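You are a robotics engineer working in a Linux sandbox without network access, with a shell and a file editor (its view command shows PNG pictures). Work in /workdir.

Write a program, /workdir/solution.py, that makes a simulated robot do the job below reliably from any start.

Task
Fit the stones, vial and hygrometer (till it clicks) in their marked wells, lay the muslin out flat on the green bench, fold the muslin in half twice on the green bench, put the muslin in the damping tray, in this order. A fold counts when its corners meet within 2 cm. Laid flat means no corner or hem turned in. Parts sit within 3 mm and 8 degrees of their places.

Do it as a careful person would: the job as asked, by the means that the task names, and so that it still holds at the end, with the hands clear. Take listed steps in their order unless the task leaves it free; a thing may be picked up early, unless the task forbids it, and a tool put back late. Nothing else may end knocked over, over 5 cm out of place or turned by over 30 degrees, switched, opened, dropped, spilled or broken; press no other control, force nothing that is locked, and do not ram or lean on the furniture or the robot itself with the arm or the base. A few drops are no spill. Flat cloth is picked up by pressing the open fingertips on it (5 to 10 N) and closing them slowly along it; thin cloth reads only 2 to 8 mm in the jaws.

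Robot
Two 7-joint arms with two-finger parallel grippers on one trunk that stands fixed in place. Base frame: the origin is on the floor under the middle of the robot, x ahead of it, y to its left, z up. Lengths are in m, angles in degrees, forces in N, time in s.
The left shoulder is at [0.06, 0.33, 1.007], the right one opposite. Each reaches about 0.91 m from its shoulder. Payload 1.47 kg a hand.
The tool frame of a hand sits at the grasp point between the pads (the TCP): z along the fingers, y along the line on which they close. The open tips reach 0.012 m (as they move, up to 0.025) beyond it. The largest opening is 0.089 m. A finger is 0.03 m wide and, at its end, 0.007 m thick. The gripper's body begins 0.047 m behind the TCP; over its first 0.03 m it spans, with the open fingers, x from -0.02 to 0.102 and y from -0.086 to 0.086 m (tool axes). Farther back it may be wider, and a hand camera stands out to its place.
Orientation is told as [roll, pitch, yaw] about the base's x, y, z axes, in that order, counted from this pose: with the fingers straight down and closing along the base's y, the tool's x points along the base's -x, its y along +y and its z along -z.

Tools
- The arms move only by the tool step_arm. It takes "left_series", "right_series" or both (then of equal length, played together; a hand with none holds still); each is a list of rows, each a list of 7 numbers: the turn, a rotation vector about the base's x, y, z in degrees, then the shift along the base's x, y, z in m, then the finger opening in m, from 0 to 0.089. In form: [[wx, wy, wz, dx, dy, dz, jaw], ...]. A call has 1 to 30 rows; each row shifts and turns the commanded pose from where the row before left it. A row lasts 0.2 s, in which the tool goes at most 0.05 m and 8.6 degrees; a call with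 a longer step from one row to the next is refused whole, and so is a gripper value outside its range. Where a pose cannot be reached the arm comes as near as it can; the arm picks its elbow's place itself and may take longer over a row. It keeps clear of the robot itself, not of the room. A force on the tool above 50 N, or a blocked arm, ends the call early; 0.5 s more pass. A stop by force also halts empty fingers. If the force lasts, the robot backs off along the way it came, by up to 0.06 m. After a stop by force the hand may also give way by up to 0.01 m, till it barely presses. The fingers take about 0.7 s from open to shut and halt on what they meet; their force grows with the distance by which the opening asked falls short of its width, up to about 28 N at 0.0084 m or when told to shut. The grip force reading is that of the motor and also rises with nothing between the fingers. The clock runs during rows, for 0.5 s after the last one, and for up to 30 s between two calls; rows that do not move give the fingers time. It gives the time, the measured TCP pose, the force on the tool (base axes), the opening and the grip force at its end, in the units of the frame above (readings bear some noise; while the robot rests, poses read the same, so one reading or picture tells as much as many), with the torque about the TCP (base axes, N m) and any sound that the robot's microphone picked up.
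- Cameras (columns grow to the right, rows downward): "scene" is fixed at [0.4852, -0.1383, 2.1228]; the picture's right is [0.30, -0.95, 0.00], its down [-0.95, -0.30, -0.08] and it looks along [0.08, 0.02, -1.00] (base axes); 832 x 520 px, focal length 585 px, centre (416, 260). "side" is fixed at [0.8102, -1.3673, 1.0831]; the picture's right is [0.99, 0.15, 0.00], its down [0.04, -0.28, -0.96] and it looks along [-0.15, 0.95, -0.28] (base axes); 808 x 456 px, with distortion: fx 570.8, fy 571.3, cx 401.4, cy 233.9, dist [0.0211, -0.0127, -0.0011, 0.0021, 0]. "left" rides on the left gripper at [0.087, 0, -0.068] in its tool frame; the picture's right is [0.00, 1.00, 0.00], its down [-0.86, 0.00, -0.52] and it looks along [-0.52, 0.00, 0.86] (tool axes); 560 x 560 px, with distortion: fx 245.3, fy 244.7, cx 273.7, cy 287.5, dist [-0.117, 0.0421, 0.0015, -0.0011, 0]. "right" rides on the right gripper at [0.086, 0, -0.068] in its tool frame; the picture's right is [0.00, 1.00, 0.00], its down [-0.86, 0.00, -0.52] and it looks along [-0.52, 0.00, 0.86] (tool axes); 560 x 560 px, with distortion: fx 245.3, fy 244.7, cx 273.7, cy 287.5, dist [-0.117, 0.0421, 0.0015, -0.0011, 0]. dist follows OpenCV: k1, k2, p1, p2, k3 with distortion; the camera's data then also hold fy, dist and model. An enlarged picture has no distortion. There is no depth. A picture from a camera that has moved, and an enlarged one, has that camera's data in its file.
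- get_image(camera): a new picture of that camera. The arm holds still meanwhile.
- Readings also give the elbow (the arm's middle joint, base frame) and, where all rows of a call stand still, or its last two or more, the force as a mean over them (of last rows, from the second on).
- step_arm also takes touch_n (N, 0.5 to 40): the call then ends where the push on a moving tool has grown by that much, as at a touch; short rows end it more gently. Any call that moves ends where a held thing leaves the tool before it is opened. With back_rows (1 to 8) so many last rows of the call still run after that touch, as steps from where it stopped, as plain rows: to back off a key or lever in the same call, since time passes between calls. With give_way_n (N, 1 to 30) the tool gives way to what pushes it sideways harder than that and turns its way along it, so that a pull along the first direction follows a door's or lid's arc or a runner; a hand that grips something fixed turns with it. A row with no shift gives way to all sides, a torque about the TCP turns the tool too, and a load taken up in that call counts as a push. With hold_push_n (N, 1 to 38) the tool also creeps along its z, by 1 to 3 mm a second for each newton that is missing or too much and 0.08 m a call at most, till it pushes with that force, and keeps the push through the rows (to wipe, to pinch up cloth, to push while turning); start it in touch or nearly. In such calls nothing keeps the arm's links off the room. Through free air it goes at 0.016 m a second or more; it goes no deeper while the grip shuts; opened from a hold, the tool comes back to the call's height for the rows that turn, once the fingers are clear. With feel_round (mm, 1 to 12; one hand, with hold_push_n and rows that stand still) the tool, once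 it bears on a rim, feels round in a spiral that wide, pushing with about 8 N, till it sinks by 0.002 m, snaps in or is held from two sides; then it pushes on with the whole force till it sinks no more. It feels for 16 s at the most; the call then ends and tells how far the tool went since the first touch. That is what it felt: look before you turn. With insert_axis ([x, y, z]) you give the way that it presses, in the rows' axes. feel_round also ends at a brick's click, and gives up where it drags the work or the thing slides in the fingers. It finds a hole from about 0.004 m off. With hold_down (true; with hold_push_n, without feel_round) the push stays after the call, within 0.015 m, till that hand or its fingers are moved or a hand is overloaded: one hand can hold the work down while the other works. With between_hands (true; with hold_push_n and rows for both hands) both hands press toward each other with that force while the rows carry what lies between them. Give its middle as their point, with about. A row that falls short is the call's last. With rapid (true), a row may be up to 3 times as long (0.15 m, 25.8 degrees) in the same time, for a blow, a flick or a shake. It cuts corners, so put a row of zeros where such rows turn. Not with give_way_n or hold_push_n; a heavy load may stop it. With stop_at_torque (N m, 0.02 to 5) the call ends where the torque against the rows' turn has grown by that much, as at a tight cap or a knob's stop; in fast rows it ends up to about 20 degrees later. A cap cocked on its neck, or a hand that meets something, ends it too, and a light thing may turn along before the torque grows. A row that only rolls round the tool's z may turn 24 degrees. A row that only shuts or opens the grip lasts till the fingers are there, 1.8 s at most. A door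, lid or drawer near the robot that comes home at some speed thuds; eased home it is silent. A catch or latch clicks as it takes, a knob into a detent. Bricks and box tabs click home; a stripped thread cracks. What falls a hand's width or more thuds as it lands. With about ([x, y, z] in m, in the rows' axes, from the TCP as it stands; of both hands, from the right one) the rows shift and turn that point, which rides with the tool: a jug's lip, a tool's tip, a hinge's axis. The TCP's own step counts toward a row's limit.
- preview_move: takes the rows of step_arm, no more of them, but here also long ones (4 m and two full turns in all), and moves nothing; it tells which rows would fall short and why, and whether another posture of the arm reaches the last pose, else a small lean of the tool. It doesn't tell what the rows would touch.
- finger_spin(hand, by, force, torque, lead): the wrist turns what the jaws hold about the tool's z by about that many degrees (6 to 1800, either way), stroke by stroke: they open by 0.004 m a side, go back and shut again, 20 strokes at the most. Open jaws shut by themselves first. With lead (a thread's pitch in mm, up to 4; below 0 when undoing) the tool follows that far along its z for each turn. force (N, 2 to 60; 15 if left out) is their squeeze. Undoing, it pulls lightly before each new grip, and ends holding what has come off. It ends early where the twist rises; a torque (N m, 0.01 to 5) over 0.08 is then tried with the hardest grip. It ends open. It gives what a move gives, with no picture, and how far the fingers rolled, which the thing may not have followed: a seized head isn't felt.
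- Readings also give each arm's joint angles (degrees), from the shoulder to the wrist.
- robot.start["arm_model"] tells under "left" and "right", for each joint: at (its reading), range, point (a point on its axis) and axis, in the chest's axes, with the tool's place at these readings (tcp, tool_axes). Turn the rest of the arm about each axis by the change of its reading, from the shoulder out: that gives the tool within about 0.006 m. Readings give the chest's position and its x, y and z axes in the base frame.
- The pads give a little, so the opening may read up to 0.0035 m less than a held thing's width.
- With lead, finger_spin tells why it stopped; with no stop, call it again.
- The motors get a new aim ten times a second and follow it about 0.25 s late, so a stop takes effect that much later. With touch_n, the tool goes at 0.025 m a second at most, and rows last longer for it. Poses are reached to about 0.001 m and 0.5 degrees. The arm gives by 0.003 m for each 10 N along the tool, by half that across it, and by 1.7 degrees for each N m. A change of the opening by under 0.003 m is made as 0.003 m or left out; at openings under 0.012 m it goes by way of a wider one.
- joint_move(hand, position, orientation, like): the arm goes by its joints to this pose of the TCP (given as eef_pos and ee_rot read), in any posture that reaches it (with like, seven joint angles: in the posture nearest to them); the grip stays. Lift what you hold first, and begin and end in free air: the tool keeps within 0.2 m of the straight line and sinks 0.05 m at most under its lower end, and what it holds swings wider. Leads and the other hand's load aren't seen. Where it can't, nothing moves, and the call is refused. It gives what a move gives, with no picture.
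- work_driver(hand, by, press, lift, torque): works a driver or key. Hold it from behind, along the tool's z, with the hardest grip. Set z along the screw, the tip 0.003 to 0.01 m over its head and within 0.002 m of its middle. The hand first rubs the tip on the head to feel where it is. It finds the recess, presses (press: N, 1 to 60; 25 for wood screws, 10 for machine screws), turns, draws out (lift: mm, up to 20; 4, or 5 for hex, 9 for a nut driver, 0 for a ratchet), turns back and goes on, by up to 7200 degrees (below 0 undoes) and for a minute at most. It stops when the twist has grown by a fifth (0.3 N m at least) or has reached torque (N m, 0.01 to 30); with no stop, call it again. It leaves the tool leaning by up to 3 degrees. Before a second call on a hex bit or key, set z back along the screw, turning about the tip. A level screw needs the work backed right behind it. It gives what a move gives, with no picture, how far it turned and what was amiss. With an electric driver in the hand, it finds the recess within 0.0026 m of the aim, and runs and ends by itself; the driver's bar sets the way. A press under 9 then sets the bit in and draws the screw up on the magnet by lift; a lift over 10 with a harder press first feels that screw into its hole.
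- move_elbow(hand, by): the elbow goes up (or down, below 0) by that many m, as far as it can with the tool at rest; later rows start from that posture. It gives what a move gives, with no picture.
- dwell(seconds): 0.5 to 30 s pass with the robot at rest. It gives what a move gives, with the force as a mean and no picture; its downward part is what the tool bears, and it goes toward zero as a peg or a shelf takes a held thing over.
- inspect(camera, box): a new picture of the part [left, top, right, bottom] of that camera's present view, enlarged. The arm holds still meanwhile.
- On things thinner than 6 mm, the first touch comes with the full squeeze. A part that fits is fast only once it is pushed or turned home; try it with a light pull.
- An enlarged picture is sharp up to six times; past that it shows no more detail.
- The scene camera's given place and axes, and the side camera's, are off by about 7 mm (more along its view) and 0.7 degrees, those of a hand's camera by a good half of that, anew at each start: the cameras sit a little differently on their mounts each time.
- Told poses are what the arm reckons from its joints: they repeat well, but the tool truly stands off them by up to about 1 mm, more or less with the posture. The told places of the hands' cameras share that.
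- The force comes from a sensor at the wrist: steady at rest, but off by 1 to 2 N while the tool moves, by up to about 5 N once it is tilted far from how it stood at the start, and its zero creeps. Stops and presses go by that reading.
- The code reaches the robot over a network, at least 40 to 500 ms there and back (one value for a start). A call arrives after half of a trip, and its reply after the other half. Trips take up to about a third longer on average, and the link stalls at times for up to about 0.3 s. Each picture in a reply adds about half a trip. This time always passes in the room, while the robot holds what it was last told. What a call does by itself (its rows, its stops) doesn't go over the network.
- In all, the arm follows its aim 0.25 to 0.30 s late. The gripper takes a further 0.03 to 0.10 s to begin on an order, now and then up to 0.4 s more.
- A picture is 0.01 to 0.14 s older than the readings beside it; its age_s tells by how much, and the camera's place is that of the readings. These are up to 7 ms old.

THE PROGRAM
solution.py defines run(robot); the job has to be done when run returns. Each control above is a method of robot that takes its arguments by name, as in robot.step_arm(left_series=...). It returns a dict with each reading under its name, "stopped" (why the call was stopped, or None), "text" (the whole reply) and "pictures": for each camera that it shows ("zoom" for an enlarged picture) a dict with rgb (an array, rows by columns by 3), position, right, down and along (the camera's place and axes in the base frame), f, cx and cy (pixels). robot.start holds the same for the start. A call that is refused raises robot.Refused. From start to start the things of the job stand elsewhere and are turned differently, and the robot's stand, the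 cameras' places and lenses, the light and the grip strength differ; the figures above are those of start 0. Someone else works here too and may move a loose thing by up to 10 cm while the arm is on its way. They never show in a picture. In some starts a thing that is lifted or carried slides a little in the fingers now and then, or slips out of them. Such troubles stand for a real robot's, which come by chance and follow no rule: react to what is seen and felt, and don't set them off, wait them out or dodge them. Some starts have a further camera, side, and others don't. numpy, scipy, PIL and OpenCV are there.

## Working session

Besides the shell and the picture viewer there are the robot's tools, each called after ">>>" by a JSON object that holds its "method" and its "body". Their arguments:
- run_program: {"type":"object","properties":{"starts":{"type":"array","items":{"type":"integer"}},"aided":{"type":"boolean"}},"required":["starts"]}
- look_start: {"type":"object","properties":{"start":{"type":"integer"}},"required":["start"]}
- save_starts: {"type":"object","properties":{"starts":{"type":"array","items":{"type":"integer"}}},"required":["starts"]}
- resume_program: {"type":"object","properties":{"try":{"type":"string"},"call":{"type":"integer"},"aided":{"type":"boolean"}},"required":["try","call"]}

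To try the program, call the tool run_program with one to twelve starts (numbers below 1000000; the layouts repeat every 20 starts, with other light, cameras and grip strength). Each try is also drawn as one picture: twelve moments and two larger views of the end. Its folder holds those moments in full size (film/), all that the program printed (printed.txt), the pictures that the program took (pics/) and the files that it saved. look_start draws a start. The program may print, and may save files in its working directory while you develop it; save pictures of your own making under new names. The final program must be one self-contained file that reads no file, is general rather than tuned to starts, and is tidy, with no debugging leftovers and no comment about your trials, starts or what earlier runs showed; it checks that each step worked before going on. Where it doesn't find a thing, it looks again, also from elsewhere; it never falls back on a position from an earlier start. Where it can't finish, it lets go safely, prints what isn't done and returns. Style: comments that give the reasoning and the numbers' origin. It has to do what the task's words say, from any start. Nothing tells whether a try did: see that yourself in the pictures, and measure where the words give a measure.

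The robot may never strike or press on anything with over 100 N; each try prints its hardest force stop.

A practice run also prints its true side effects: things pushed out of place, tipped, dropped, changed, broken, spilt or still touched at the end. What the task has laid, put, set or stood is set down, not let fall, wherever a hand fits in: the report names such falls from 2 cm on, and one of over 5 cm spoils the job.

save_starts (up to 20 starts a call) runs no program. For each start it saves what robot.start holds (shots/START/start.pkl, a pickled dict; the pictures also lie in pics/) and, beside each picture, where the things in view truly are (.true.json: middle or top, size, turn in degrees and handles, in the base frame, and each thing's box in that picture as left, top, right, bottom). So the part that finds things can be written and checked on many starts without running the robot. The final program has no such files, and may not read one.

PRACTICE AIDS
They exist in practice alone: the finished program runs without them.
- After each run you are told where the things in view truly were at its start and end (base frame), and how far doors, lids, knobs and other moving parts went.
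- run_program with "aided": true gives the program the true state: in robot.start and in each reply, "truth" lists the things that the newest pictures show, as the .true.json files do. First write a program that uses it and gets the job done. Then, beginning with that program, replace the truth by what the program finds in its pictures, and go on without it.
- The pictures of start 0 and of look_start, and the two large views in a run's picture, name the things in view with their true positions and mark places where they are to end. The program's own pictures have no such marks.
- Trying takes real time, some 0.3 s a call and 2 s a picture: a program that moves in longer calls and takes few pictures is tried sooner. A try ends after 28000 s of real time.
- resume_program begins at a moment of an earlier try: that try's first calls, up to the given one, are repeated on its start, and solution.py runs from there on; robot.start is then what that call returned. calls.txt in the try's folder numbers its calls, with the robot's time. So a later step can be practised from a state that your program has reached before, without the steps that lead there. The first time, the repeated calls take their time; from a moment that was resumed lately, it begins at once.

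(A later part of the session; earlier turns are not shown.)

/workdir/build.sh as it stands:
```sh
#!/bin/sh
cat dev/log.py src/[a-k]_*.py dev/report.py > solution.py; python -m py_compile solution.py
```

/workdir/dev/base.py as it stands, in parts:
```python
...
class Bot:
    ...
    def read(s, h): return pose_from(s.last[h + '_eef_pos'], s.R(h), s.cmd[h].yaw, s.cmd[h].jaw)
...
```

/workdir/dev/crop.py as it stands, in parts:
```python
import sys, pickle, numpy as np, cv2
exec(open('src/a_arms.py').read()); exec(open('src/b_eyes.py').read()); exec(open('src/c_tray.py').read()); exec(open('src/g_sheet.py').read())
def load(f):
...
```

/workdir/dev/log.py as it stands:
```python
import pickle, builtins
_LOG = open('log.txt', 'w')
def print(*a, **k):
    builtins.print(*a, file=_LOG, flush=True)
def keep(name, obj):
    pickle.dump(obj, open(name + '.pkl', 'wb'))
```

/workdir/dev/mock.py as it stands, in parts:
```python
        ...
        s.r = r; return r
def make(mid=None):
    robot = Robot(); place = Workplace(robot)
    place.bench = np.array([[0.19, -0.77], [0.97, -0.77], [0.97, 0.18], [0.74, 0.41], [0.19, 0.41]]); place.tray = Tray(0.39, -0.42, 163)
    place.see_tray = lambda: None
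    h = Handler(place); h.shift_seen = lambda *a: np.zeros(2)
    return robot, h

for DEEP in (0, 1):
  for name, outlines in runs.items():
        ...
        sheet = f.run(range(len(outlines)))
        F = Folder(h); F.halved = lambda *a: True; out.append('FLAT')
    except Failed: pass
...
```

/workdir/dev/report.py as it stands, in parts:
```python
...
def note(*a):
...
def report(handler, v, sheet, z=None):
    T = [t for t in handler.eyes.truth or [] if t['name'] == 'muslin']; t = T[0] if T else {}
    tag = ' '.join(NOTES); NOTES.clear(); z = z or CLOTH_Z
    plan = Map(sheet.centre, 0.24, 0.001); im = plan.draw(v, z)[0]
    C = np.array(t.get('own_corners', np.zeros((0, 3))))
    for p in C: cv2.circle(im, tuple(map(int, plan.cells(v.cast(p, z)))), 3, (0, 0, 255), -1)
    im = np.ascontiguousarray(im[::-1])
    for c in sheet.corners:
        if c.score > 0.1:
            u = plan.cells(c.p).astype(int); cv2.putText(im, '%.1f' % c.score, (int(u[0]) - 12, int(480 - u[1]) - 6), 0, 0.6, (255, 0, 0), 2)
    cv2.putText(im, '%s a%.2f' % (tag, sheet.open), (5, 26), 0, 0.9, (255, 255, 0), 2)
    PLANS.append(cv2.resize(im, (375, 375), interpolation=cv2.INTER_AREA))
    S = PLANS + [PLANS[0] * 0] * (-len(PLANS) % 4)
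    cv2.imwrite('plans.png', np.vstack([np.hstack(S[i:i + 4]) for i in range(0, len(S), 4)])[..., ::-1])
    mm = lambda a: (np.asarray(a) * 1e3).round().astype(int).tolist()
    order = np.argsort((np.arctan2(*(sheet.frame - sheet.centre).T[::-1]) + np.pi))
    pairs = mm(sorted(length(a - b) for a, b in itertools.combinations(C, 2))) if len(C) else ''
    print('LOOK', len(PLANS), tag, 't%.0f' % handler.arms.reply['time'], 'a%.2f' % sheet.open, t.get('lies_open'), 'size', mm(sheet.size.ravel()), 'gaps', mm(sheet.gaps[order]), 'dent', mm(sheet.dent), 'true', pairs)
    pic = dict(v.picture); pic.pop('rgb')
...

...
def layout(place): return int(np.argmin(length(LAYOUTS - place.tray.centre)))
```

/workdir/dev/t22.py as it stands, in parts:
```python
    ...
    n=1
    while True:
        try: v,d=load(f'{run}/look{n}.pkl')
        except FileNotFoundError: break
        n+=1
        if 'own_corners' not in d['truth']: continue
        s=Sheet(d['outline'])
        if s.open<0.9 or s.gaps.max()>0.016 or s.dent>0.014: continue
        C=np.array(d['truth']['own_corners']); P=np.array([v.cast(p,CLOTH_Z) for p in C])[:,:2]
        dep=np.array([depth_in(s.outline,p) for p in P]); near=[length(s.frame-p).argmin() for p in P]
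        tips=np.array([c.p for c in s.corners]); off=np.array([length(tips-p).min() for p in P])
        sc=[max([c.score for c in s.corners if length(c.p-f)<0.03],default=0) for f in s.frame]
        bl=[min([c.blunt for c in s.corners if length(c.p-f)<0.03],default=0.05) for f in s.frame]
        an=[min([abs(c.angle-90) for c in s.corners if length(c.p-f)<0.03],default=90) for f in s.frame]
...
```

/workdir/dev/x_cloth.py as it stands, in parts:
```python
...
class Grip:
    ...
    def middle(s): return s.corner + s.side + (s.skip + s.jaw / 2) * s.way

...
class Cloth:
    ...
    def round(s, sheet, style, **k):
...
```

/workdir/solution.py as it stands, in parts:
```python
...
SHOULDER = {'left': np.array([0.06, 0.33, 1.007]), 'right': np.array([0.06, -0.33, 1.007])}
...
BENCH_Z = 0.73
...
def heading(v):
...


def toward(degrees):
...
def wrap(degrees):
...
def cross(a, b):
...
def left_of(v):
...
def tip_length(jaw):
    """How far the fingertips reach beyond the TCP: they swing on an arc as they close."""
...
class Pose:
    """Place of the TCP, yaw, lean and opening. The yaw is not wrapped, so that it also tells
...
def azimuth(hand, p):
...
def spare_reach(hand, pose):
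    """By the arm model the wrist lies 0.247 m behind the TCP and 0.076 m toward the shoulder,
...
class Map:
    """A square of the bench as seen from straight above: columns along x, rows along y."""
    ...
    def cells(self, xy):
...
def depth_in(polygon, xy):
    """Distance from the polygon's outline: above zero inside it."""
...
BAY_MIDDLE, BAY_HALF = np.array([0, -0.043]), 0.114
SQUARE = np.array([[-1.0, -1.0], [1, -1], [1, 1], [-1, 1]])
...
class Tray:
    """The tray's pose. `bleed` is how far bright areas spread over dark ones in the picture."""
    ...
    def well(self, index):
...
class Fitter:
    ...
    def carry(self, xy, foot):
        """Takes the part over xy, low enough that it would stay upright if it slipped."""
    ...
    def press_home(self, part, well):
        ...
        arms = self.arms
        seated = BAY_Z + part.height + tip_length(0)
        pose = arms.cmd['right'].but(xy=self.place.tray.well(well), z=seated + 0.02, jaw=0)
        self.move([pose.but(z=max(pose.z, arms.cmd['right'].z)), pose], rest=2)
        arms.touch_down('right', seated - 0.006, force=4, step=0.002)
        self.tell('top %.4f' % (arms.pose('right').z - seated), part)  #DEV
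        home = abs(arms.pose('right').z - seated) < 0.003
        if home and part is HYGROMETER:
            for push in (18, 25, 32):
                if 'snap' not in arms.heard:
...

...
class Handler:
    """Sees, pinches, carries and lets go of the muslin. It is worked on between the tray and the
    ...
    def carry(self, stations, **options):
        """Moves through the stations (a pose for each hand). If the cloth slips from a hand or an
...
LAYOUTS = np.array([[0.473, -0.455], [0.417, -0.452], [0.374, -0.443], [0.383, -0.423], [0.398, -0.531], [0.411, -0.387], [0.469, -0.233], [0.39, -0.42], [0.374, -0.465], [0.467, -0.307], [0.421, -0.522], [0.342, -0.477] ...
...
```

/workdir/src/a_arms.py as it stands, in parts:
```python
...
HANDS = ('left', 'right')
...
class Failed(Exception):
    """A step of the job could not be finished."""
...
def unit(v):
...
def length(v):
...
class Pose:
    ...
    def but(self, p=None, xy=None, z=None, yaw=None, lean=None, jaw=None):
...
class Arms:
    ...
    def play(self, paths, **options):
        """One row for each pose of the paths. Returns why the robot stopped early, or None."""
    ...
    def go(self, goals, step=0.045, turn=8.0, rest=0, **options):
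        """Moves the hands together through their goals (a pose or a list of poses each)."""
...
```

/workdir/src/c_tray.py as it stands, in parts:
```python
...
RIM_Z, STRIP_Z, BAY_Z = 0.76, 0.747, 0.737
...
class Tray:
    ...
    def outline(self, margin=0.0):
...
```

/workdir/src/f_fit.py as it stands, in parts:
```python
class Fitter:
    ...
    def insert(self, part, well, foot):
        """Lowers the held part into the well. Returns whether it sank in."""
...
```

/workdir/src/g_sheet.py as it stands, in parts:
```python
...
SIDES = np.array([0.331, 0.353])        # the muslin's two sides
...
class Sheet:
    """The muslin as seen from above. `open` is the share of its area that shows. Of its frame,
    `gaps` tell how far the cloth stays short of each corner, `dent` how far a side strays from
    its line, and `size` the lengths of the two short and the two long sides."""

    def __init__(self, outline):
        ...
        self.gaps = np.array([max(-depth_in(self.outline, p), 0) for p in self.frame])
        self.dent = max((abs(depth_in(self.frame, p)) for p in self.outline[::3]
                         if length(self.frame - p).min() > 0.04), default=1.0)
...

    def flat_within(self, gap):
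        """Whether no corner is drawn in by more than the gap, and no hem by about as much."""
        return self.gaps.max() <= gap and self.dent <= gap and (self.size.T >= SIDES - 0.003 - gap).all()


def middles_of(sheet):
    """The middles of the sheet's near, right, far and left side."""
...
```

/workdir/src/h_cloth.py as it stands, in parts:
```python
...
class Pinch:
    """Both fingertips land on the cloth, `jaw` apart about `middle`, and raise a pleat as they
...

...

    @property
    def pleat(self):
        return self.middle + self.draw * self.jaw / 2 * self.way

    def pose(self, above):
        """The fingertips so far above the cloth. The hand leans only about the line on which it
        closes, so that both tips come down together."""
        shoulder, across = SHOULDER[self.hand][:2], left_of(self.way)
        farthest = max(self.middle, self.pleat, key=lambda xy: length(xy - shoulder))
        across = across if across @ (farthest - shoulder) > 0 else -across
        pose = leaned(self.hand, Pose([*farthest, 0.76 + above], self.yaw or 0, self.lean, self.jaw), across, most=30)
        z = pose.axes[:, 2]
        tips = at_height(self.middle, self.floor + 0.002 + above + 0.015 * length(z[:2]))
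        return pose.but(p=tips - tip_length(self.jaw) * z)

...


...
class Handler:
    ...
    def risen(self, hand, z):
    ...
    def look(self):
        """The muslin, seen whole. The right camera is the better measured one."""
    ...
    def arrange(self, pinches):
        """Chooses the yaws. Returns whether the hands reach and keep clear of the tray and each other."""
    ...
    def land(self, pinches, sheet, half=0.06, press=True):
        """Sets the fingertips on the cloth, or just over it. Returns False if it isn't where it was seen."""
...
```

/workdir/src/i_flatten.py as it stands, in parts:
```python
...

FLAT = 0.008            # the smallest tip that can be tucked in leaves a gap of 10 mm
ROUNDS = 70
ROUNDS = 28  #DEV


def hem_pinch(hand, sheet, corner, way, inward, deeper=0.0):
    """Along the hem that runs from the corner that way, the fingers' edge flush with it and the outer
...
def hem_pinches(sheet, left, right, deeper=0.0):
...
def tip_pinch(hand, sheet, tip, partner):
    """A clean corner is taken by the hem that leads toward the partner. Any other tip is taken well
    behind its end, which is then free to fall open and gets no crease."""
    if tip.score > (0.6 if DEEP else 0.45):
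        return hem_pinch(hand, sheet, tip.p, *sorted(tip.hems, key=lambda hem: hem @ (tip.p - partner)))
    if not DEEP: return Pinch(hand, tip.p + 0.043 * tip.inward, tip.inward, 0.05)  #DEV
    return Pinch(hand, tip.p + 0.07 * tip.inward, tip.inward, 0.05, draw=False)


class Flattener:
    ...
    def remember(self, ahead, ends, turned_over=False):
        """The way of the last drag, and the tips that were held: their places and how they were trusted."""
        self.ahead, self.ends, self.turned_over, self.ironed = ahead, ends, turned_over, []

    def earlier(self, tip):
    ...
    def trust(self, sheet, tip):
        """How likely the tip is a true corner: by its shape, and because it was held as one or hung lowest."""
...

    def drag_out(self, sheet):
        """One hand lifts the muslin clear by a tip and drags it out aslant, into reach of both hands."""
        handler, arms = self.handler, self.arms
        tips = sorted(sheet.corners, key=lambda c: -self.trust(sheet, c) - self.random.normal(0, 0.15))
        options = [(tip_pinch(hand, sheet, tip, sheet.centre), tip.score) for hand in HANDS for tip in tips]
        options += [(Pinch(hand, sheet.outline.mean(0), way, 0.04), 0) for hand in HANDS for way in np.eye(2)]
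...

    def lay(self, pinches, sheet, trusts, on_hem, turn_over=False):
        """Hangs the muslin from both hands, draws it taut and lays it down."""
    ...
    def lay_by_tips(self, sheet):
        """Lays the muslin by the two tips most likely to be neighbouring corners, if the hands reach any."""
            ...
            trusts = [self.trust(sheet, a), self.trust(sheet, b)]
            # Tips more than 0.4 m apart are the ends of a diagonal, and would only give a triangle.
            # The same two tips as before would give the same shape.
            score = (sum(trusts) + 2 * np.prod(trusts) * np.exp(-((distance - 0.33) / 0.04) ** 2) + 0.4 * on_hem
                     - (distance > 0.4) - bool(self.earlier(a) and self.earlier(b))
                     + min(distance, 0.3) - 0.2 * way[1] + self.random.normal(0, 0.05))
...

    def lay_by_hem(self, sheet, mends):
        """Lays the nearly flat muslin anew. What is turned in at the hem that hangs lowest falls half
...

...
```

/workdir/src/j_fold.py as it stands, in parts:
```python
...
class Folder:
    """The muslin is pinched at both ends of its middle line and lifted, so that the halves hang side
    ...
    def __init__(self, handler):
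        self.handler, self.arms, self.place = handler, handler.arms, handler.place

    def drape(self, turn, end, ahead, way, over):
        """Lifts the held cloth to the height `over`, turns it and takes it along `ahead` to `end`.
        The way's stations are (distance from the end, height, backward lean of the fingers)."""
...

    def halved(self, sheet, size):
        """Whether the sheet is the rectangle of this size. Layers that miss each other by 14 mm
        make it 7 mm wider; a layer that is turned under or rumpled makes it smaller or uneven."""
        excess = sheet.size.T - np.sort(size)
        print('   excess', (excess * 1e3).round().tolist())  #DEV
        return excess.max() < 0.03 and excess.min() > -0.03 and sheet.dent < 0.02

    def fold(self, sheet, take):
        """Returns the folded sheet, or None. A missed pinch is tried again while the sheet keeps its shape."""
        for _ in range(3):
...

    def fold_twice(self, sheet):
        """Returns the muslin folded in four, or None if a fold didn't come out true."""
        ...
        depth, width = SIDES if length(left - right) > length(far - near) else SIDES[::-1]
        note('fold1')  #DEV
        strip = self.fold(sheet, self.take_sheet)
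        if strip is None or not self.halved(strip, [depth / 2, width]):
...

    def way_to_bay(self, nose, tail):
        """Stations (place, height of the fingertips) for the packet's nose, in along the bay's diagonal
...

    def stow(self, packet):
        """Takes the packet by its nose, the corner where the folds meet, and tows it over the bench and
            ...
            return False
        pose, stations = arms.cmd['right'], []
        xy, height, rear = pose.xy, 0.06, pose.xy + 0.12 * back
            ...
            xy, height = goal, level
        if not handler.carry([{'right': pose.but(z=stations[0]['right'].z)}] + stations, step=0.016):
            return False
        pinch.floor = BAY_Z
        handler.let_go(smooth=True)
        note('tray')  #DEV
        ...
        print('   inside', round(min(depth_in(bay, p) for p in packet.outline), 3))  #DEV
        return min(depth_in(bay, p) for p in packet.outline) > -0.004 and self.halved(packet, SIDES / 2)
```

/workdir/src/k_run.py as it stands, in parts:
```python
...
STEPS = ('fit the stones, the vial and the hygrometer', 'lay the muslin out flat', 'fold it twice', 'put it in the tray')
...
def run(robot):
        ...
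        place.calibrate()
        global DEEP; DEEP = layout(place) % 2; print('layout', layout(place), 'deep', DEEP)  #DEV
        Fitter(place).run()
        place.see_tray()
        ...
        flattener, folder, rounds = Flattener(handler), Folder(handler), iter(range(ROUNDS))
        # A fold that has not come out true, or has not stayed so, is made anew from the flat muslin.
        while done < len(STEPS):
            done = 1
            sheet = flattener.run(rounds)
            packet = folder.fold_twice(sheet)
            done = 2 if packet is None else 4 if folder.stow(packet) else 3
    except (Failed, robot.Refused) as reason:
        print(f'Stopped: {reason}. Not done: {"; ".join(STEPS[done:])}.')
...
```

```bash
cd /workdir && python - <<'EOF'
import re
def sub(path, old, new):
    s = open(path).read(); assert s.count(old) == 1, (path, old[:60], s.count(old)); open(path, 'w').write(s.replace(old, new))

# ---- sheet: corner angles
sub('src/g_sheet.py', '''    `gaps` tell how far the cloth stays short of each corner, `dent` how far a side strays from
    its line, and `size` the lengths of the two short and the two long sides."""
''', '''    `gaps` tell how far the cloth stays short of each corner, `skews` how far its tip there is off
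    a right angle, `dent` how far a side strays from its line, and `size` the lengths of the two
    short and the two long sides."""
''')
sub('src/g_sheet.py', '''        self.dent = max(''', '''        self.skews = np.array([min((abs(c.angle - 90) for c in self.corners if length(c.p - p) < 0.03), default=90)
                               for p in self.frame])
        self.dent = max(''')
sub('src/g_sheet.py', '''    def flat_within(self, gap):
        """Whether no corner is drawn in by more than the gap, and no hem by about as much."""
        return self.gaps.max() <= gap and self.dent <= gap and (self.size.T >= SIDES - 0.003 - gap).all()
''', '''    @property
    def shortfall(self):
        return (SIDES - self.size.T).max()

    @property
    def turned_in(self):
        """For each corner: even the smallest tip that can be tucked in blunts it by over 20 degrees."""
        return (self.gaps > 0.012) | (self.skews > 19)

    @property
    def flat(self):
        """Ripples take up to 13 mm off a side; a hem that is turned in takes more."""
        return not self.turned_in.any() and self.dent <= 0.01 and self.shortfall <= 0.0135
''')

# ---- flattener
sub('src/i_flatten.py', '''FLAT = 0.008            # the smallest tip that can be tucked in leaves a gap of 10 mm
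ROUNDS = 70
ROUNDS = 28  #DEV
''', '''ROUNDS = 70
ROUNDS = 26  #DEV
''')
sub('src/i_flatten.py', '''    """A clean corner is taken by the hem that leads toward the partner. Any other tip is taken well
    behind its end, which is then free to fall open and gets no crease."""
    if tip.score > (0.6 if DEEP else 0.45):
        return hem_pinch(hand, sheet, tip.p, *sorted(tip.hems, key=lambda hem: hem @ (tip.p - partner)))
    if not DEEP: return Pinch(hand, tip.p + 0.043 * tip.inward, tip.inward, 0.05)  #DEV
    return Pinch(hand, tip.p + 0.07 * tip.inward, tip.inward, 0.05, draw=False)
''', '''    """A clean corner is taken by the hem that leads toward the partner, any other tip along its middle."""
    if tip.score > 0.45:
        return hem_pinch(hand, sheet, tip.p, *sorted(tip.hems, key=lambda hem: hem @ (tip.p - partner)))
    return Pinch(hand, tip.p + 0.043 * tip.inward, tip.inward, 0.05)
''')
sub('src/i_flatten.py', '''        self.ahead, self.ends, self.turned_over, self.ironed = ahead, ends, turned_over, []
''', '''        self.ahead, self.ends, self.turned_over = ahead, ends, turned_over
        self.wiped, self.pressed = [], False
''')
sub('src/i_flatten.py', '''            # Tips more than 0.4 m apart are the ends of a diagonal, and would only give a triangle.
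''', '''            # Tips farther apart than a side is long are the ends of a diagonal, and would give a triangle.
''')
sub('src/i_flatten.py', '(distance > 0.4)', '(distance > 0.365)')
s = open('src/i_flatten.py').read()
a = s.index('    def lay_by_hem(self')
s = s[:a] + '''    def trailing_first(self, sheet):
        """The indices of the frame's corners, in the order of the last drag."""
        return np.argsort(sheet.frame @ (self.ahead if self.ahead.any() else [1, 0]))

    def lay_by_hem(self, sheet, mends):
        """Lays the nearly flat muslin anew. What is turned in at the hem that hangs lowest falls half
        open, and comes down flat if it was on top. If it was underneath, the muslin has to be turned
        over; that leaves the held hem folded back, so the other one is held next."""
        order = self.trailing_first(sheet)
        trailing, leading, beside = order[:2], order[2:], np.argsort(sheet.frame[:, 1])[:2]
        near, right, far, left = middles_of(sheet)
        depth, width = length(far - near), length(left - right)
        short = depth + width < SIDES.sum() - 0.012
        plans = [(trailing, False), (leading, False)]
        if not self.turned_over:
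            if sheet.turned_in[trailing].any() or short and not sheet.turned_in.any() and mends % 2:
                plans.insert(0, (leading, True))
            # A side hem hangs lowest only after a quarter turn.
            if short and width < min(depth + 0.015, 0.345) and mends - self.quartered > 2:
                plans.insert(0, (beside, False))
        for ends, turn_over in plans:
            corners = sorted(sheet.frame[ends], key=lambda p: -p[0] if ends is beside else -p[1])
            pinches = hem_pinches(sheet, *corners, deeper=0.03 * turn_over)
            if self.handler.arrange(pinches):
                self.quartered = mends if ends is beside else self.quartered
                self.lay(pinches, sheet, [1, 1], True, turn_over)
                return True
            print('   NOHEM', ends is beside, turn_over)  #DEV
        return False

    def wipe(self, sheet, index, press=False):
        """One fingertip holds the cloth down while the other skims outward over a corner and opens
        what is folded onto it; tilted, the hand bears on the first alone. To press, it rocks onto
        the outer fingertip every 8 mm, which takes out the creases that would curl the corner up."""
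        handler, arms, corner = self.handler, self.arms, sheet.frame[index]
        hems = np.array([unit(sheet.frame[k] - corner) for k in (index - 1, index - 3)])
        tip = sheet.outline[np.argmin(length(sheet.outline - corner))]
        inward = unit(hems.sum(0) if press else np.maximum(hems @ (tip - corner), 0.001) @ hems)
        anchor = corner + 0.012 * hems.sum(0) + 0.058 * inward
        self.wiped.append((corner, sheet.gaps[index]))
        for hand in HANDS if anchor[1] > handler.middle - 0.05 else HANDS[::-1]:
            pinch = Pinch(hand, anchor, inward, 0.0, lean=-1.0 * inward)
            if not handler.arrange([pinch]):
                continue
            if handler.land([pinch], sheet, half=0.08):
                pose = arms.cmd[hand]
                path = [pose] * 2
                for jaw in np.linspace(0.012, 0.08, 10):
                    here = pose.but(jaw=jaw, xy=pose.xy - jaw / 2 * inward)
                    rocked = here.but(lean=here.lean + 3 * inward)
                    path += [here] + [rocked, rocked, here, here] * int(press and 0.04 < jaw < 0.07)
                arms.play({hand: path}, hold_push_n=8)
                arms.go({hand: handler.risen(hand, 0.82)}, step=0.02)
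            note('P' if press else 'w', '%s%s' % ('nf'[int(corner[0] > sheet.centre[0])], 'rl'[int(corner[1] > sheet.centre[1])]))  #DEV
            return True
        return False

    def touch_up(self, sheet):
        """Wipes over the worst corner that looks drawn in, as long as that helps."""
        for index in np.argsort(-sheet.gaps - sheet.turned_in):
            corner, gap = sheet.frame[index], sheet.gaps[index]
            in_vain = any(length(p - corner) < 0.1 and before < gap + 0.003 for p, before in self.wiped)
            if (gap > 0.008 or sheet.turned_in[index]) and not in_vain and self.wipe(sheet, index):
                return True
        return False

    def run(self, rounds):
        """Works till the muslin lies flat, and returns it as seen then."""
        best, stalls, mends, self.quartered = 0.0, 0, 0, -2
        for _ in rounds:
            sheet = self.handler.look()
            if sheet.flat and self.pressed:
                return sheet
            if sheet.flat:
                for index in range(4):
                    self.wipe(sheet, index, press=True)
                self.pressed = True
                continue
            nearly = sheet.open > 0.92 and max(sheet.gaps.max(), sheet.shortfall) < 0.038 and sheet.dent < 0.016
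            if nearly and self.touch_up(sheet):
                continue
            hem_trails = self.turned_over and sheet.open > 0.55
            if hem_trails and not self.wiped:
                # What lay underneath is on top now, and is wiped open before the fingers clamp it.
                for index in self.trailing_first(sheet)[:2]:
                    self.wipe(sheet, index)
                continue
            if (sheet.open > 0.8 or hem_trails) and self.lay_by_hem(sheet, mends):
                best, stalls, mends = 0.0, 0, mends + 1
                continue
            stalls = 0 if sheet.open > best + 0.04 else stalls + 1
            best = max(best, sheet.open)
            if stalls >= 3 or not self.lay_by_tips(sheet):
                # Where laying gains nothing, one hand shakes the folds up anew.
                self.drag_out(sheet)
                best, stalls = 0.0, 0
        raise Failed('the muslin would not lie flat')
'''
open('src/i_flatten.py', 'w').write(s)
sub('src/k_run.py', "        global DEEP; DEEP = layout(place) % 2; print('layout', layout(place), 'deep', DEEP)  #DEV\n", "        print('layout', layout(place))  #DEV\n")
sub('dev/report.py', "'dent', mm(sheet.dent), 'true', pairs)", "'skew', np.round(sheet.skews[order]).astype(int).tolist(), 'dent', mm(sheet.dent), 'z', mm(C[:, 2].max() - 0.73) if len(C) else '', 'true', pairs)")
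EOF
./build.sh; python dev/t17.py
```

```text
band -0.211 0.39 middle 0.089 near 0.33
0 middle 0.09 near 0.33 room 0.60 vial 0.001 spare 0.004 yaw 110 219
band -0.207 0.39 middle 0.092 near 0.3
1 middle 0.09 near 0.30 room 0.60 vial 0.000 spare 0.065 yaw 107 215
band -0.218 0.39 middle 0.086 near 0.3
2 middle 0.09 near 0.30 room 0.61 vial 0.071 spare 0.163 yaw 107 185
band -0.173 0.39 middle 0.1 near 0.3
3 middle 0.10 near 0.30 room 0.56 vial -0.006 spare 0.056 yaw 106 218
band -0.292 0.34 middle 0.024 near 0.3
4 middle 0.02 near 0.30 room 0.63 vial 0.001 spare 0.061 yaw 113 222
band -0.171 0.44 middle 0.1 near 0.3
5 middle 0.10 near 0.30 room 0.61 vial 0.072 spare 0.146 yaw 106 190
band -0.069 0.49 middle 0.141 near 0.33
6 middle 0.14 near 0.33 room 0.56 vial 0.031 spare 0.125 yaw 106 176
band -0.177 0.39 middle 0.1 near 0.3
7 middle 0.10 near 0.30 room 0.57 vial 0.071 spare 0.042 yaw 107 215
band -0.215 0.39 middle 0.088 near 0.3
8 middle 0.09 near 0.30 room 0.60 vial 0.002 spare 0.172 yaw 107 193
band -0.061 0.44 middle 0.149 near 0.3
9 middle 0.15 near 0.30 room 0.50 vial 0.008 spare 0.173 yaw 102 190
band -0.273 0.34 middle 0.034 near 0.3
10 middle 0.03 near 0.30 room 0.61 vial -0.000 spare 0.091 yaw 112 216
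band -0.252 0.34 middle 0.044 near 0.3
11 middle 0.04 near 0.30 room 0.59 vial 0.071 spare 0.196 yaw 111 182
band -0.23 0.39 middle 0.08 near 0.3
12 middle 0.08 near 0.30 room 0.62 vial 0.001 spare 0.053 yaw 109 217
band -0.032 0.44 middle 0.178 near 0.3
13 middle 0.18 near 0.30 room 0.47 vial 0.071 spare 0.143 yaw 100 165
band -0.245 0.34 middle 0.047 near 0.3
14 middle 0.05 near 0.30 room 0.59 vial 0.071 spare 0.197 yaw 110 184
band -0.093 0.44 middle 0.117 near 0.3
15 middle 0.12 near 0.30 room 0.53 vial 0.051 spare 0.069 yaw 105 204
band -0.09 0.39 middle 0.12 near 0.3
16 middle 0.12 near 0.30 room 0.48 vial 0.072 spare 0.064 yaw 105 208
band -0.202 0.34 middle 0.069 near 0.33
17 middle 0.07 near 0.33 room 0.54 vial 0.028 spare 0.118 yaw 111 195
band -0.148 0.34 middle 0.096 near 0.3
18 middle 0.10 near 0.30 room 0.49 vial 0.072 spare 0.018 yaw 107 219
band -0.122 0.44 middle 0.1 near 0.3
19 middle 0.10 near 0.30 room 0.56 vial 0.031 spare 0.151 yaw 107 186
```

```bash
cd /workdir && python - <<'EOF'
s = open('src/j_fold.py').read()
a, b = s.index('    def halved(self'), s.index('    def fold(self')
s = s[:a] + '''    def halved(self, sheet, size):
        """Whether the sheet is the rectangle of this size, give or take the 5 mm by which a fold
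        bulges. Layers that miss each other by 2 cm make it 7 mm wider still, or leave a corner
        of its frame empty; a layer that is turned under or rumpled makes it smaller or uneven."""
        excess = sheet.size.T - np.sort(size)
        print('   excess', (excess * 1e3).round().tolist(), 'slack', self.slack)  #DEV
        return max(abs(excess).max(), sheet.gaps.max(), 1.5 * sheet.dent) < self.slack

''' + s[b:]
s = s.replace('''        self.handler, self.arms, self.place = handler, handler.arms, handler.place
''', '''        self.handler, self.arms, self.place = handler, handler.arms, handler.place
        self.slack = 0.0125
        self.slack = 0.03  #DEV
''')
a, b = s.index('    def way_to_bay(self'), s.index('    def stow(self')
s = s[:a] + '''    def way_to_bay(self, start, back):
        """Places for the hand, in along the bay's diagonal that comes from the far left, and the way
        in which the packet trails at each. It follows like a trailer 0.17 m long. Of many curves the
        one is taken that brings it in straightest, never pushes it and keeps it off the vial."""
        tray = self.place.tray
        bay, vial = tray.xy(BAY_MIDDLE), tray.well(3)
        ahead = max(SQUARE @ tray.frame / 2 ** 0.5, key=lambda diagonal: diagonal @ toward(-120))

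        def curve(run_up, *asides):
            # The packet's middle trails the pinch by 0.08 m, and its corners lie 0.12 m from there.
            posts = [start, *(bay + np.c_[[-run_up, -0.1, 0.02, 0.08], [*asides, 0]] @ [ahead, left_of(ahead)])]
            places = np.vstack([np.linspace(a, b, 11)[1:] for a, b in zip(posts, posts[1:])])
            moves, backs = np.diff(places, axis=0, prepend=[start]), [back]
            for move in moves:
                backs.append(unit(0.17 * backs[-1] - move))
            pushed = np.max(np.sum(moves * backs[:-1], 1) / length(moves))
            backs = np.array(backs[1:])
            to_vial = vial - places - 0.07 * backs
            clear = np.min(abs(np.sum(to_vial * backs, 1)) + abs(cross(to_vial, backs))) - 0.122 - 0.02
            inside = min(0.6 - length(places - SHOULDER['right'][:2]).max(), depth_in(self.place.bench, posts[1]) - 0.08)
            cost = (abs(cross(backs[-1], ahead)) + 2 * max(pushed - 0.1, 0) - 30 * min(clear, 0) - 10 * min(inside, 0)
                    + 0.3 * length(moves).sum() + 0.5 * abs(asides[-1]))
            return cost, places, backs

        wide = np.linspace(-0.12, 0.12, 9)
        curves = itertools.starmap(curve, itertools.product((0.37, 0.3, 0.22), wide, wide * 2 / 3, wide[2:7] / 3))
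        return min(curves, key=lambda found: found[0])[1:]

''' + s[b:]
a, b = s.index("        pose, stations = arms.cmd['right'], []"), s.index("        if not handler.carry([{'right': pose.but(z=stations")
s = s[:a] + '''        pose = arms.cmd['right']
        places, backs = self.way_to_bay(pose.xy, back)
        # The fingertips go 0.06 m over the bench, and sink once the nose has crossed the rim.
        heights = BENCH_Z + tip_length(0) + np.interp(length(places - places[-1]), [0, 0.05, 0.18], [0.022, 0.04, 0.06])
        stations = [{'right': Pose([*xy, z], pose.yaw + wrap(heading(trail) - heading(back)))}
                    for xy, z, trail in zip(places, heights, backs)]
''' + s[b:]
s = s.replace("pose.but(z=stations[0]['right'].z)", "pose.but(z=heights[0])")
s = s.replace("> -0.004 and self.halved", "> -0.012 and self.halved")
open('src/j_fold.py', 'w').write(s)
EOF
./build.sh
cat > dev/t17.py <<'EOF'
import os,time; src=open('solution.py').read(); os.makedirs('/tmp/mock',exist_ok=True); os.chdir('/tmp/mock'); exec(src); from builtins import print
YAW=[-3,-1,-172,-22,-9,-176,-89,163,19,57,7,-172,-1,-164,-168,99,161,-82,159,-84]
BX=[.68,.58,.58,.58,.63,.58,.68,.58,.58,.63,.58,.58,.58,.63,.58,.63,.58,.68,.58,.63]; BY=[-.18,-.18,-.18,-.18,-.23,-.13,-.08,-.18,-.18,-.13,-.23,-.23,-.18,-.13,-.23,-.13,-.18,-.23,-.23,-.13]
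T=[]
import io,contextlib
for k in range(20):
    class O: pass
    place=O(); place.tray=Tray(*LAYOUTS[k],YAW[k]); x,y=BX[k],BY[k]; place.arms=place.eyes=None
    place.bench=np.array([[x-.39,y-.59],[x+.39,y-.59],[x+.39,y+.36],[x+.16,y+.59],[x-.39,y+.59]])
    with contextlib.redirect_stdout(io.StringIO()): h=Handler(place)
    f=Folder(h); nose=np.array([h.near+0.085,h.middle-0.085]); tail=nose+[0.168,0.177]; back=unit(tail-nose)
    xy=nose+0.045*back; plan=Map([0.55,-0.18],0.6,0.004); im=np.zeros((300,300,3),np.uint8); D=lambda P,c,cl=True: cv2.polylines(im,[plan.cells(P).astype(np.int32)],cl,c)
    D(place.bench,(0,120,0)); clear=1; spare=1; yaws=[]; t0=time.time()
    places,backs=f.way_to_bay(xy,back); t0=time.time()-t0
    for here,b in zip(places,backs):
            c=here+0.07*b
            P=np.array([c-0.115*b,c+0.121*left_of(b),c+0.121*b,c-0.121*left_of(b)]); D(P,(70,70,70)); clear=min(clear,-depth_in(P,h.vial)-0.013)
            spare=min(spare,spare_reach('right',Pose([*here,0.815],0))); yaws.append(heading(b)%360+90-azimuth('right',here))
    D(P,(0,255,255)); D(np.vstack([xy,places]),(0,0,255),False); D(place.tray.outline(),(255,255,255)); cv2.circle(im,tuple(map(int,plan.cells(h.vial))),3,(255,100,0),-1); T.append(im[::-1])
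    print(k,'middle %.2f vial %.3f spare %.3f yaw'%(h.middle,clear,spare),round(min(yaws)),round(max(yaws)),'err %.0f'%((heading(b)-YAW[k])%90-45),'t %.1f'%t0)
cv2.imwrite('/workdir/v/m.png',np.vstack([np.hstack(T[i:i+5]) for i in range(0,20,5)]))
EOF
python dev/t17.py
```

```text
0 middle 0.09 vial -0.002 spare 0.126 yaw 111 204 err 2 t 0.3
1 middle 0.09 vial 0.014 spare 0.140 yaw 110 208 err 0 t 0.4
2 middle 0.09 vial 0.071 spare 0.224 yaw 101 180 err -0 t 0.4
3 middle 0.10 vial 0.013 spare 0.126 yaw 109 207 err 0 t 0.3
4 middle 0.02 vial 0.005 spare 0.130 yaw 117 217 err 0 t 0.4
5 middle 0.10 vial 0.071 spare 0.173 yaw 103 187 err 0 t 0.4
6 middle 0.14 vial 0.003 spare 0.144 yaw 98 166 err 1 t 0.4
7 middle 0.10 vial 0.072 spare 0.142 yaw 108 204 err 3 t 0.3
8 middle 0.09 vial 0.004 spare 0.224 yaw 101 198 err -1 t 0.3
9 middle 0.15 vial 0.005 spare 0.184 yaw 92 199 err -3 t 0.3
10 middle 0.03 vial 0.009 spare 0.164 yaw 113 208 err -0 t 0.3
11 middle 0.04 vial 0.071 spare 0.254 yaw 104 182 err 0 t 0.3
12 middle 0.08 vial 0.013 spare 0.123 yaw 112 211 err -0 t 0.4
13 middle 0.18 vial 0.071 spare 0.149 yaw 93 163 err 0 t 0.3
14 middle 0.05 vial 0.071 spare 0.250 yaw 105 181 err -0 t 0.3
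15 middle 0.12 vial 0.053 spare 0.125 yaw 97 188 err 9 t 0.3
16 middle 0.12 vial 0.073 spare 0.126 yaw 105 198 err 6 t 0.4
17 middle 0.07 vial 0.003 spare 0.135 yaw 105 183 err 0 t 0.3
18 middle 0.10 vial 0.074 spare 0.122 yaw 106 198 err 11 t 0.3
19 middle 0.10 vial 0.004 spare 0.144 yaw 103 187 err 0 t 0.3
```

View /workdir/v/m.png

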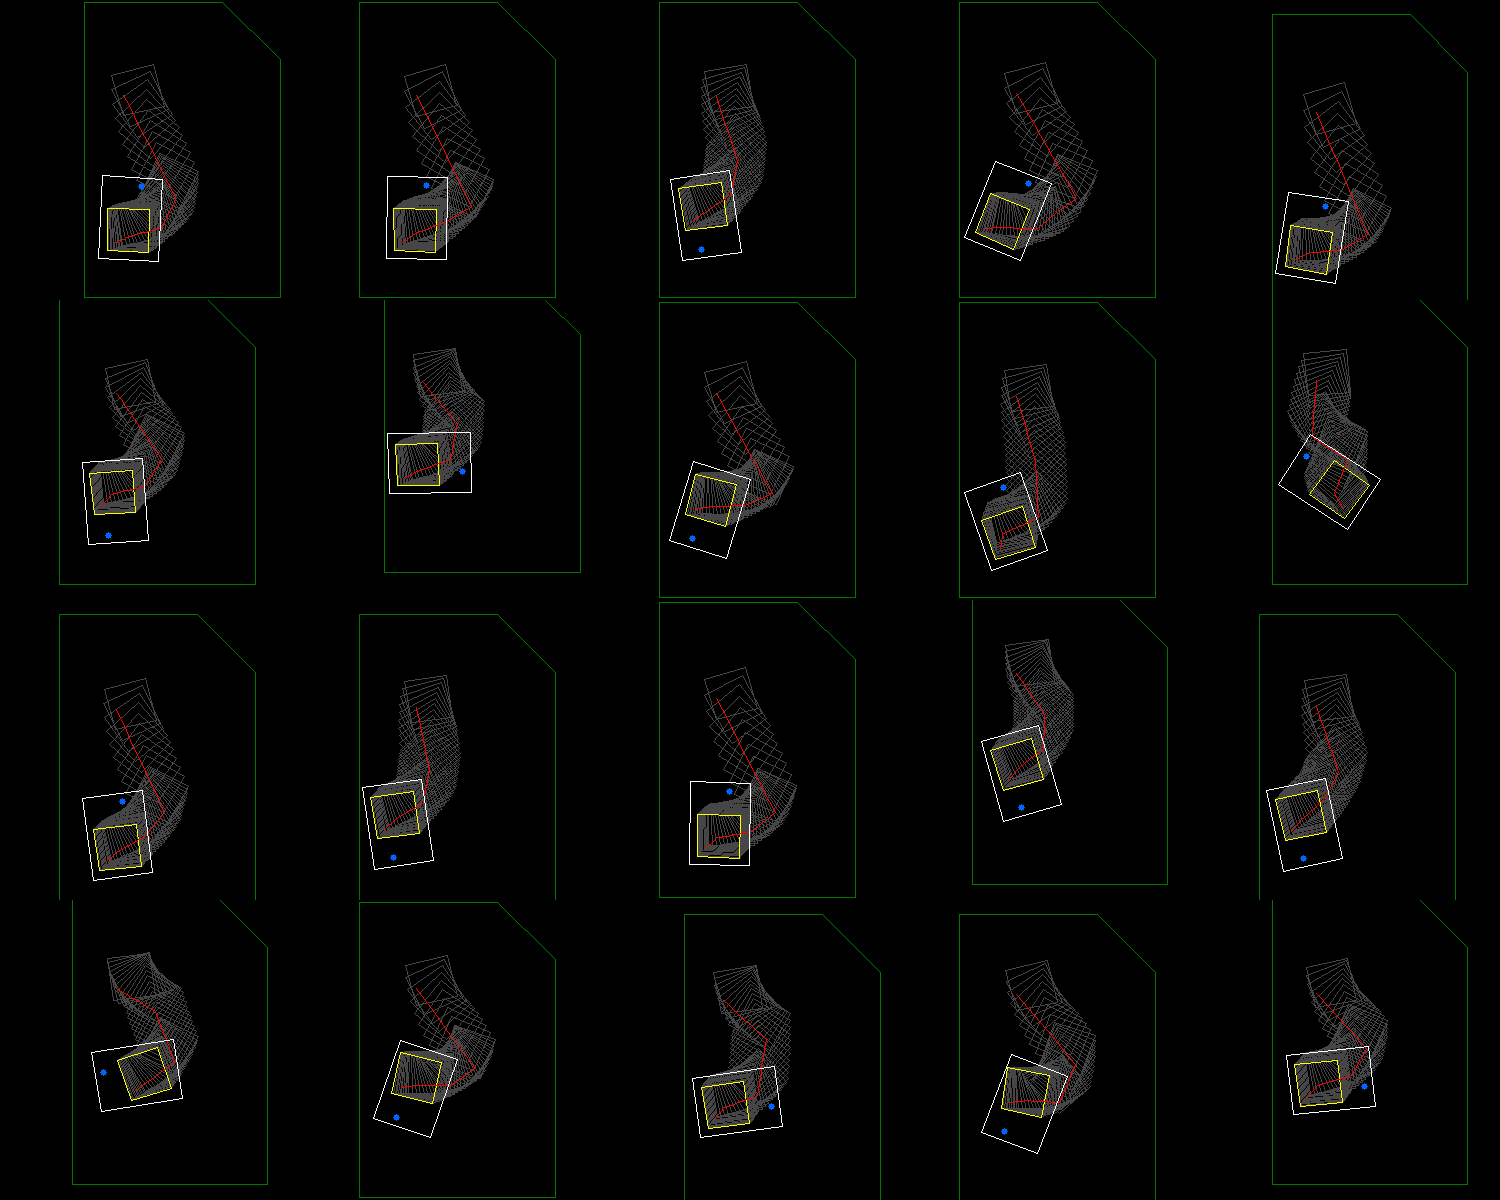

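```bash
cd /workdir && python - <<'EOF'
def sub(path, old, new):
    s = open(path).read(); assert s.count(old) == 1, (path, old[:60], s.count(old)); open(path, 'w').write(s.replace(old, new))
sub('src/j_fold.py', '''            inside = min(0.6 - length(''', '''            inside = min(0.68 - length(''')
sub('src/j_fold.py', '''            cost = (abs(cross(backs[-1], ahead)) + 2 * max(pushed - 0.1, 0) - 30 * min(clear, 0) - 10 * min(inside, 0)
                    + 0.3 * length(moves).sum() + 0.5 * abs(asides[-1]))
''', '''            # Turning is best done on the bench, before the packet bears on the rim.
            swerve = abs(cross(backs[20:], backs[19:-1])).sum()
            cost = (abs(cross(backs[-1], ahead)) + 0.2 * swerve + 0.2 * length(moves).sum()
                    + 2 * max(pushed - 0.1, 0) - 30 * min(clear, 0) - 10 * min(inside, 0))
''')
sub('src/j_fold.py', '''        self.slack = 0.0125
''', '''        self.slack, self.tail = 0.0125, toward(45)        # tail: the side on which the true corners lie
''')
sub('src/j_fold.py', '''        note('fold1')  #DEV
''', '''        self.tail = toward(45)
        note('fold1')  #DEV
''')
sub('src/j_fold.py', '''        pinch.floor = BAY_Z
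''', '''        pinch.floor, self.tail = BAY_Z, backs[-1]
''')
sub('src/i_flatten.py', '''    def drag_out(self, sheet):
        """One hand lifts the muslin clear by a tip and drags it out aslant, into reach of both hands."""
        handler, arms = self.handler, self.arms
        tips = sorted(sheet.corners, key=lambda c: -self.trust(sheet, c) - self.random.normal(0, 0.15))
''', '''    def drag_out(self, sheet, merit):
        """One hand lifts the muslin clear by the tip of most merit that it reaches, and drags it out
        aslant, into reach of both hands."""
        handler, arms = self.handler, self.arms
        tips = sorted(sheet.corners, key=merit, reverse=True)
''')
sub('src/i_flatten.py', '''                self.drag_out(sheet)
''', '''                self.drag_out(sheet, lambda tip: self.trust(sheet, tip) + self.random.normal(0, 0.15))
''')
sub('src/i_flatten.py', '''    def run(self, rounds):
''', '''    def unfold(self, tail):
        """A folded muslin opens only if it is lifted by a true corner; these lie toward `tail`."""
        sheet = self.handler.look()
        self.remember(np.zeros(2), [])
        if sheet.open < 0.6:
            self.drag_out(sheet, lambda tip: tip.p @ tail)

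    def run(self, rounds):
''')
sub('src/k_run.py', '''        # A fold that has not come out true, or has not stayed so, is made anew from the flat muslin.
        while done < len(STEPS):
            done = 1
            sheet = flattener.run(rounds)
            packet = folder.fold_twice(sheet)
            done = 2 if packet is None else 4 if folder.stow(packet) else 3
''', '''        while True:
            done = 1
            sheet = flattener.run(rounds)
            done = 2
            packet = folder.fold_twice(sheet)
            done = 3
            if packet is not None and folder.stow(packet):
                break
            # A fold that has not come out true, or has not stayed so, is made anew from the flat muslin.
            done = 1
            flattener.unfold(folder.tail)
''')
sub('dev/mock.py', 'for DEEP in (0, 1):', 'for DEEP in (0,):')
sub('dev/mock.py', "out.append('FLAT')", "out.append('FLAT'); h.look = lambda: Sheet(np.array([p for a, b in zip(Q, np.roll(Q, -1, 0)) for p in np.linspace(a, b, 170)])); out.append(str(F.stow(h.look())) + str(robot.short)); f.unfold(F.tail)")
sub('dev/mock.py', "def make(", "Q = np.array([0.47, 0.1]) + 0.087 * SQUARE\ndef make(")
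EOF
./build.sh; python dev/t17.py; python dev/mock.py 'runs/036*' | cut -c1-330
```

```text
0 middle 0.09 vial 0.008 spare 0.049 yaw 113 211 err 1 t 0.4
1 middle 0.09 vial 0.007 spare 0.108 yaw 109 207 err -0 t 0.4
2 middle 0.09 vial 0.071 spare 0.130 yaw 106 196 err 0 t 0.4
3 middle 0.10 vial 0.019 spare 0.112 yaw 110 210 err -0 t 0.4
4 middle 0.02 vial 0.009 spare 0.102 yaw 117 215 err -0 t 0.4
5 middle 0.10 vial 0.071 spare 0.091 yaw 105 197 err -0 t 0.4
6 middle 0.14 vial 0.006 spare 0.108 yaw 102 184 err 1 t 0.4
7 middle 0.10 vial 0.071 spare 0.073 yaw 110 210 err -0 t 0.4
8 middle 0.09 vial 0.007 spare 0.228 yaw 105 191 err -3 t 0.4
9 middle 0.15 vial 0.005 spare 0.184 yaw 92 197 err -5 t 0.4
10 middle 0.03 vial 0.009 spare 0.164 yaw 113 208 err -0 t 0.3
11 middle 0.04 vial 0.071 spare 0.217 yaw 109 194 err -0 t 0.3
12 middle 0.08 vial 0.007 spare 0.094 yaw 111 210 err -0 t 0.3
13 middle 0.18 vial 0.071 spare 0.121 yaw 97 177 err 0 t 0.4
14 middle 0.05 vial 0.071 spare 0.225 yaw 107 189 err 0 t 0.4
15 middle 0.12 vial 0.065 spare 0.052 yaw 103 197 err 3 t 0.4
16 middle 0.12 vial 0.072 spare 0.050 yaw 107 206 err 1 t 0.4
17 middle 0.07 vial 0.009 spare 0.062 yaw 110 201 err 0 t 0.4
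18 middle 0.10 vial 0.073 spare 0.045 yaw 108 207 err 5 t 0.4
19 middle 0.10 vial 0.012 spare 0.127 yaw 104 192 err 2 t 0.4
312  0.18 one 0.39 rough< 0.60 rough< 0.56 hem> 0.86 flip< 0.72 wfr wfl 1.00 Pnl Pnr Pfr Pfl 0.51 rough> 0.27 one 0.24
313 one 0.16 one 0.27 one 0.40 rough< 0.50 rough> 0.56 quart< 0.57 quart< 0.56 quart< 0.87 flip> 0.64 wnr wnl 0.94 wfl 1.01 Pnl Pnr Pfr Pfl 0.52 rough< 0.27 one 0.25
314 one 0.20 one 0.33 rough> 0.54 rough< 0.90 flip> 0.73 wnl wnr 1.00 Pnl Pnr Pfr Pfl 1.00 FLAT False[]
315 tray one 0.18 one 0.38 rough> 0.64 hem< 1.00 Pnl Pnr Pfr Pfl 0.50 rough> 0.27 one 0.25 one 0.25 one 0.13 one 0.28 rough> 0.27 rough> 0.26 rough> 0.35 rough>!3 0.36 rough< 0.32 rough> 0.40 one 0.36 rough< 0.51 rough> 0.50 rough> 0.78 rough< 0.78 hem< 0.83 flip> 0.70 wnr wnl 0.98 wnl 0.99 wnl 0.99 wnr 0.98 hem< 0.72 hem> 0.96 
316 one 0.18 one 0.31 rough> 0.35 rough> 0.49 rough< 0.73 quart> 0.94 wfl 0.95 hem< 0.96 wfl 0.97 wnl 0.97 flip> 0.75 wnl wnr 0.73 hem< 1.00 wnl 1.01 Pnl Pnr Pfr Pfl 0.51 rough> 0.27 one 0.25
317 one 0.21 one 0.37 rough> 0.43 rough> 0.44 rough> 0.40 rough> 0.78 quart> 0.96 wfl 0.98 wfl 0.98 Pnr Pfr Pfl Pnl 0.98 FLAT False[]
318 tray one 0.18 one 0.40 rough> 0.49 rough< 0.76 quart> 0.97 wnr 0.99 wfl 0.99 hem< 0.95 wfl 0.98 wnl 0.97 wfl 0.97 flip> 0.99 wfl 0.99 hem< 1.01 wfl 1.00 flip> 0.75 wnl wnr 1.01 wnl 1.00 wnl 1.01 Pnl Pnr Pfr Pfl 0.52 rough< 0.27 one 0.27  0.27  0.32 rough> 0.43 rough< 0.71 quart> 0.94 wnr 0.91 quart> 0.77 hem< 0.98 wfr 0.98
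319 Pnl Pnr Pfr Pfl 0.16 one 0.20 one 0.45 rough> 0.34 rough< 0.45 rough> 0.96 wnl 0.97 wnr 0.95 wfl 0.96 wnl 0.75 hem> 1.00 Pnl Pnr Pfr Pfl 0.51 rough< 0.26 one 0.25  0.25  0.26 one 0.42 rough> 0.43 rough> 0.39 rough> 0.38 one 0.49 rough> 0.76 hem< 0.98 wfl 0.99 wnr 1.00 wnl 0.51 rough< 0.27 rough< 0.25  0.25  0.20 one 0.53 rou
320 quart> 0.21 one 0.37 rough> 0.57 hem< 1.00 flip> 0.75 wnl wnr 1.03 Pnl Pnr Pfr Pfl 0.53 rough< 0.27 one 0.24
321 one 0.16 one 0.21 one 0.37 rough>!2 0.67 rough< 0.77 hem> 0.92 flip< 0.64 wfl wfr 0.48 rough>!2 0.36 rough< 0.37 rough> 0.31 one 0.43 rough< 0.76 hem< 0.55 rough>!1 0.93 flip< 0.69 wfl wfr!3 0.63 hem> 0.53 rough>!2 0.49 rough< 0.35 rough> 0.37 one 0.33 rough< 0.33 rough< 0.28 rough< 0.26 one 0.26 rough< 0.28 rough> 0.31
322 rough> 0.24 one 0.33 rough> 0.70 hem< 0.99 wfr 0.99 flip> 0.76 wnl wnr 1.02 Pnl Pnr Pfr Pfl 0.52 rough< 0.27 one 0.25
323  0.16 one 0.20 one 0.34 rough> 0.37 rough> 0.44 rough< 0.64 quart> 0.96 flip< 0.75 wfr wfl 1.00 wfr 0.99 hem> 1.00 wfr 1.00 hem< 1.01 wfr 0.67 hem< 0.91 flip> 0.67 wnl wnr 1.02 hem< 1.01 wfr 0.66 hem> 0.84 flip< 0.66 wfr wfl!5 1.01 wfr 1.01 wfr 1.01 hem> 0.66 hem< 0.90 hem> 0.68 hem< 1.00
```

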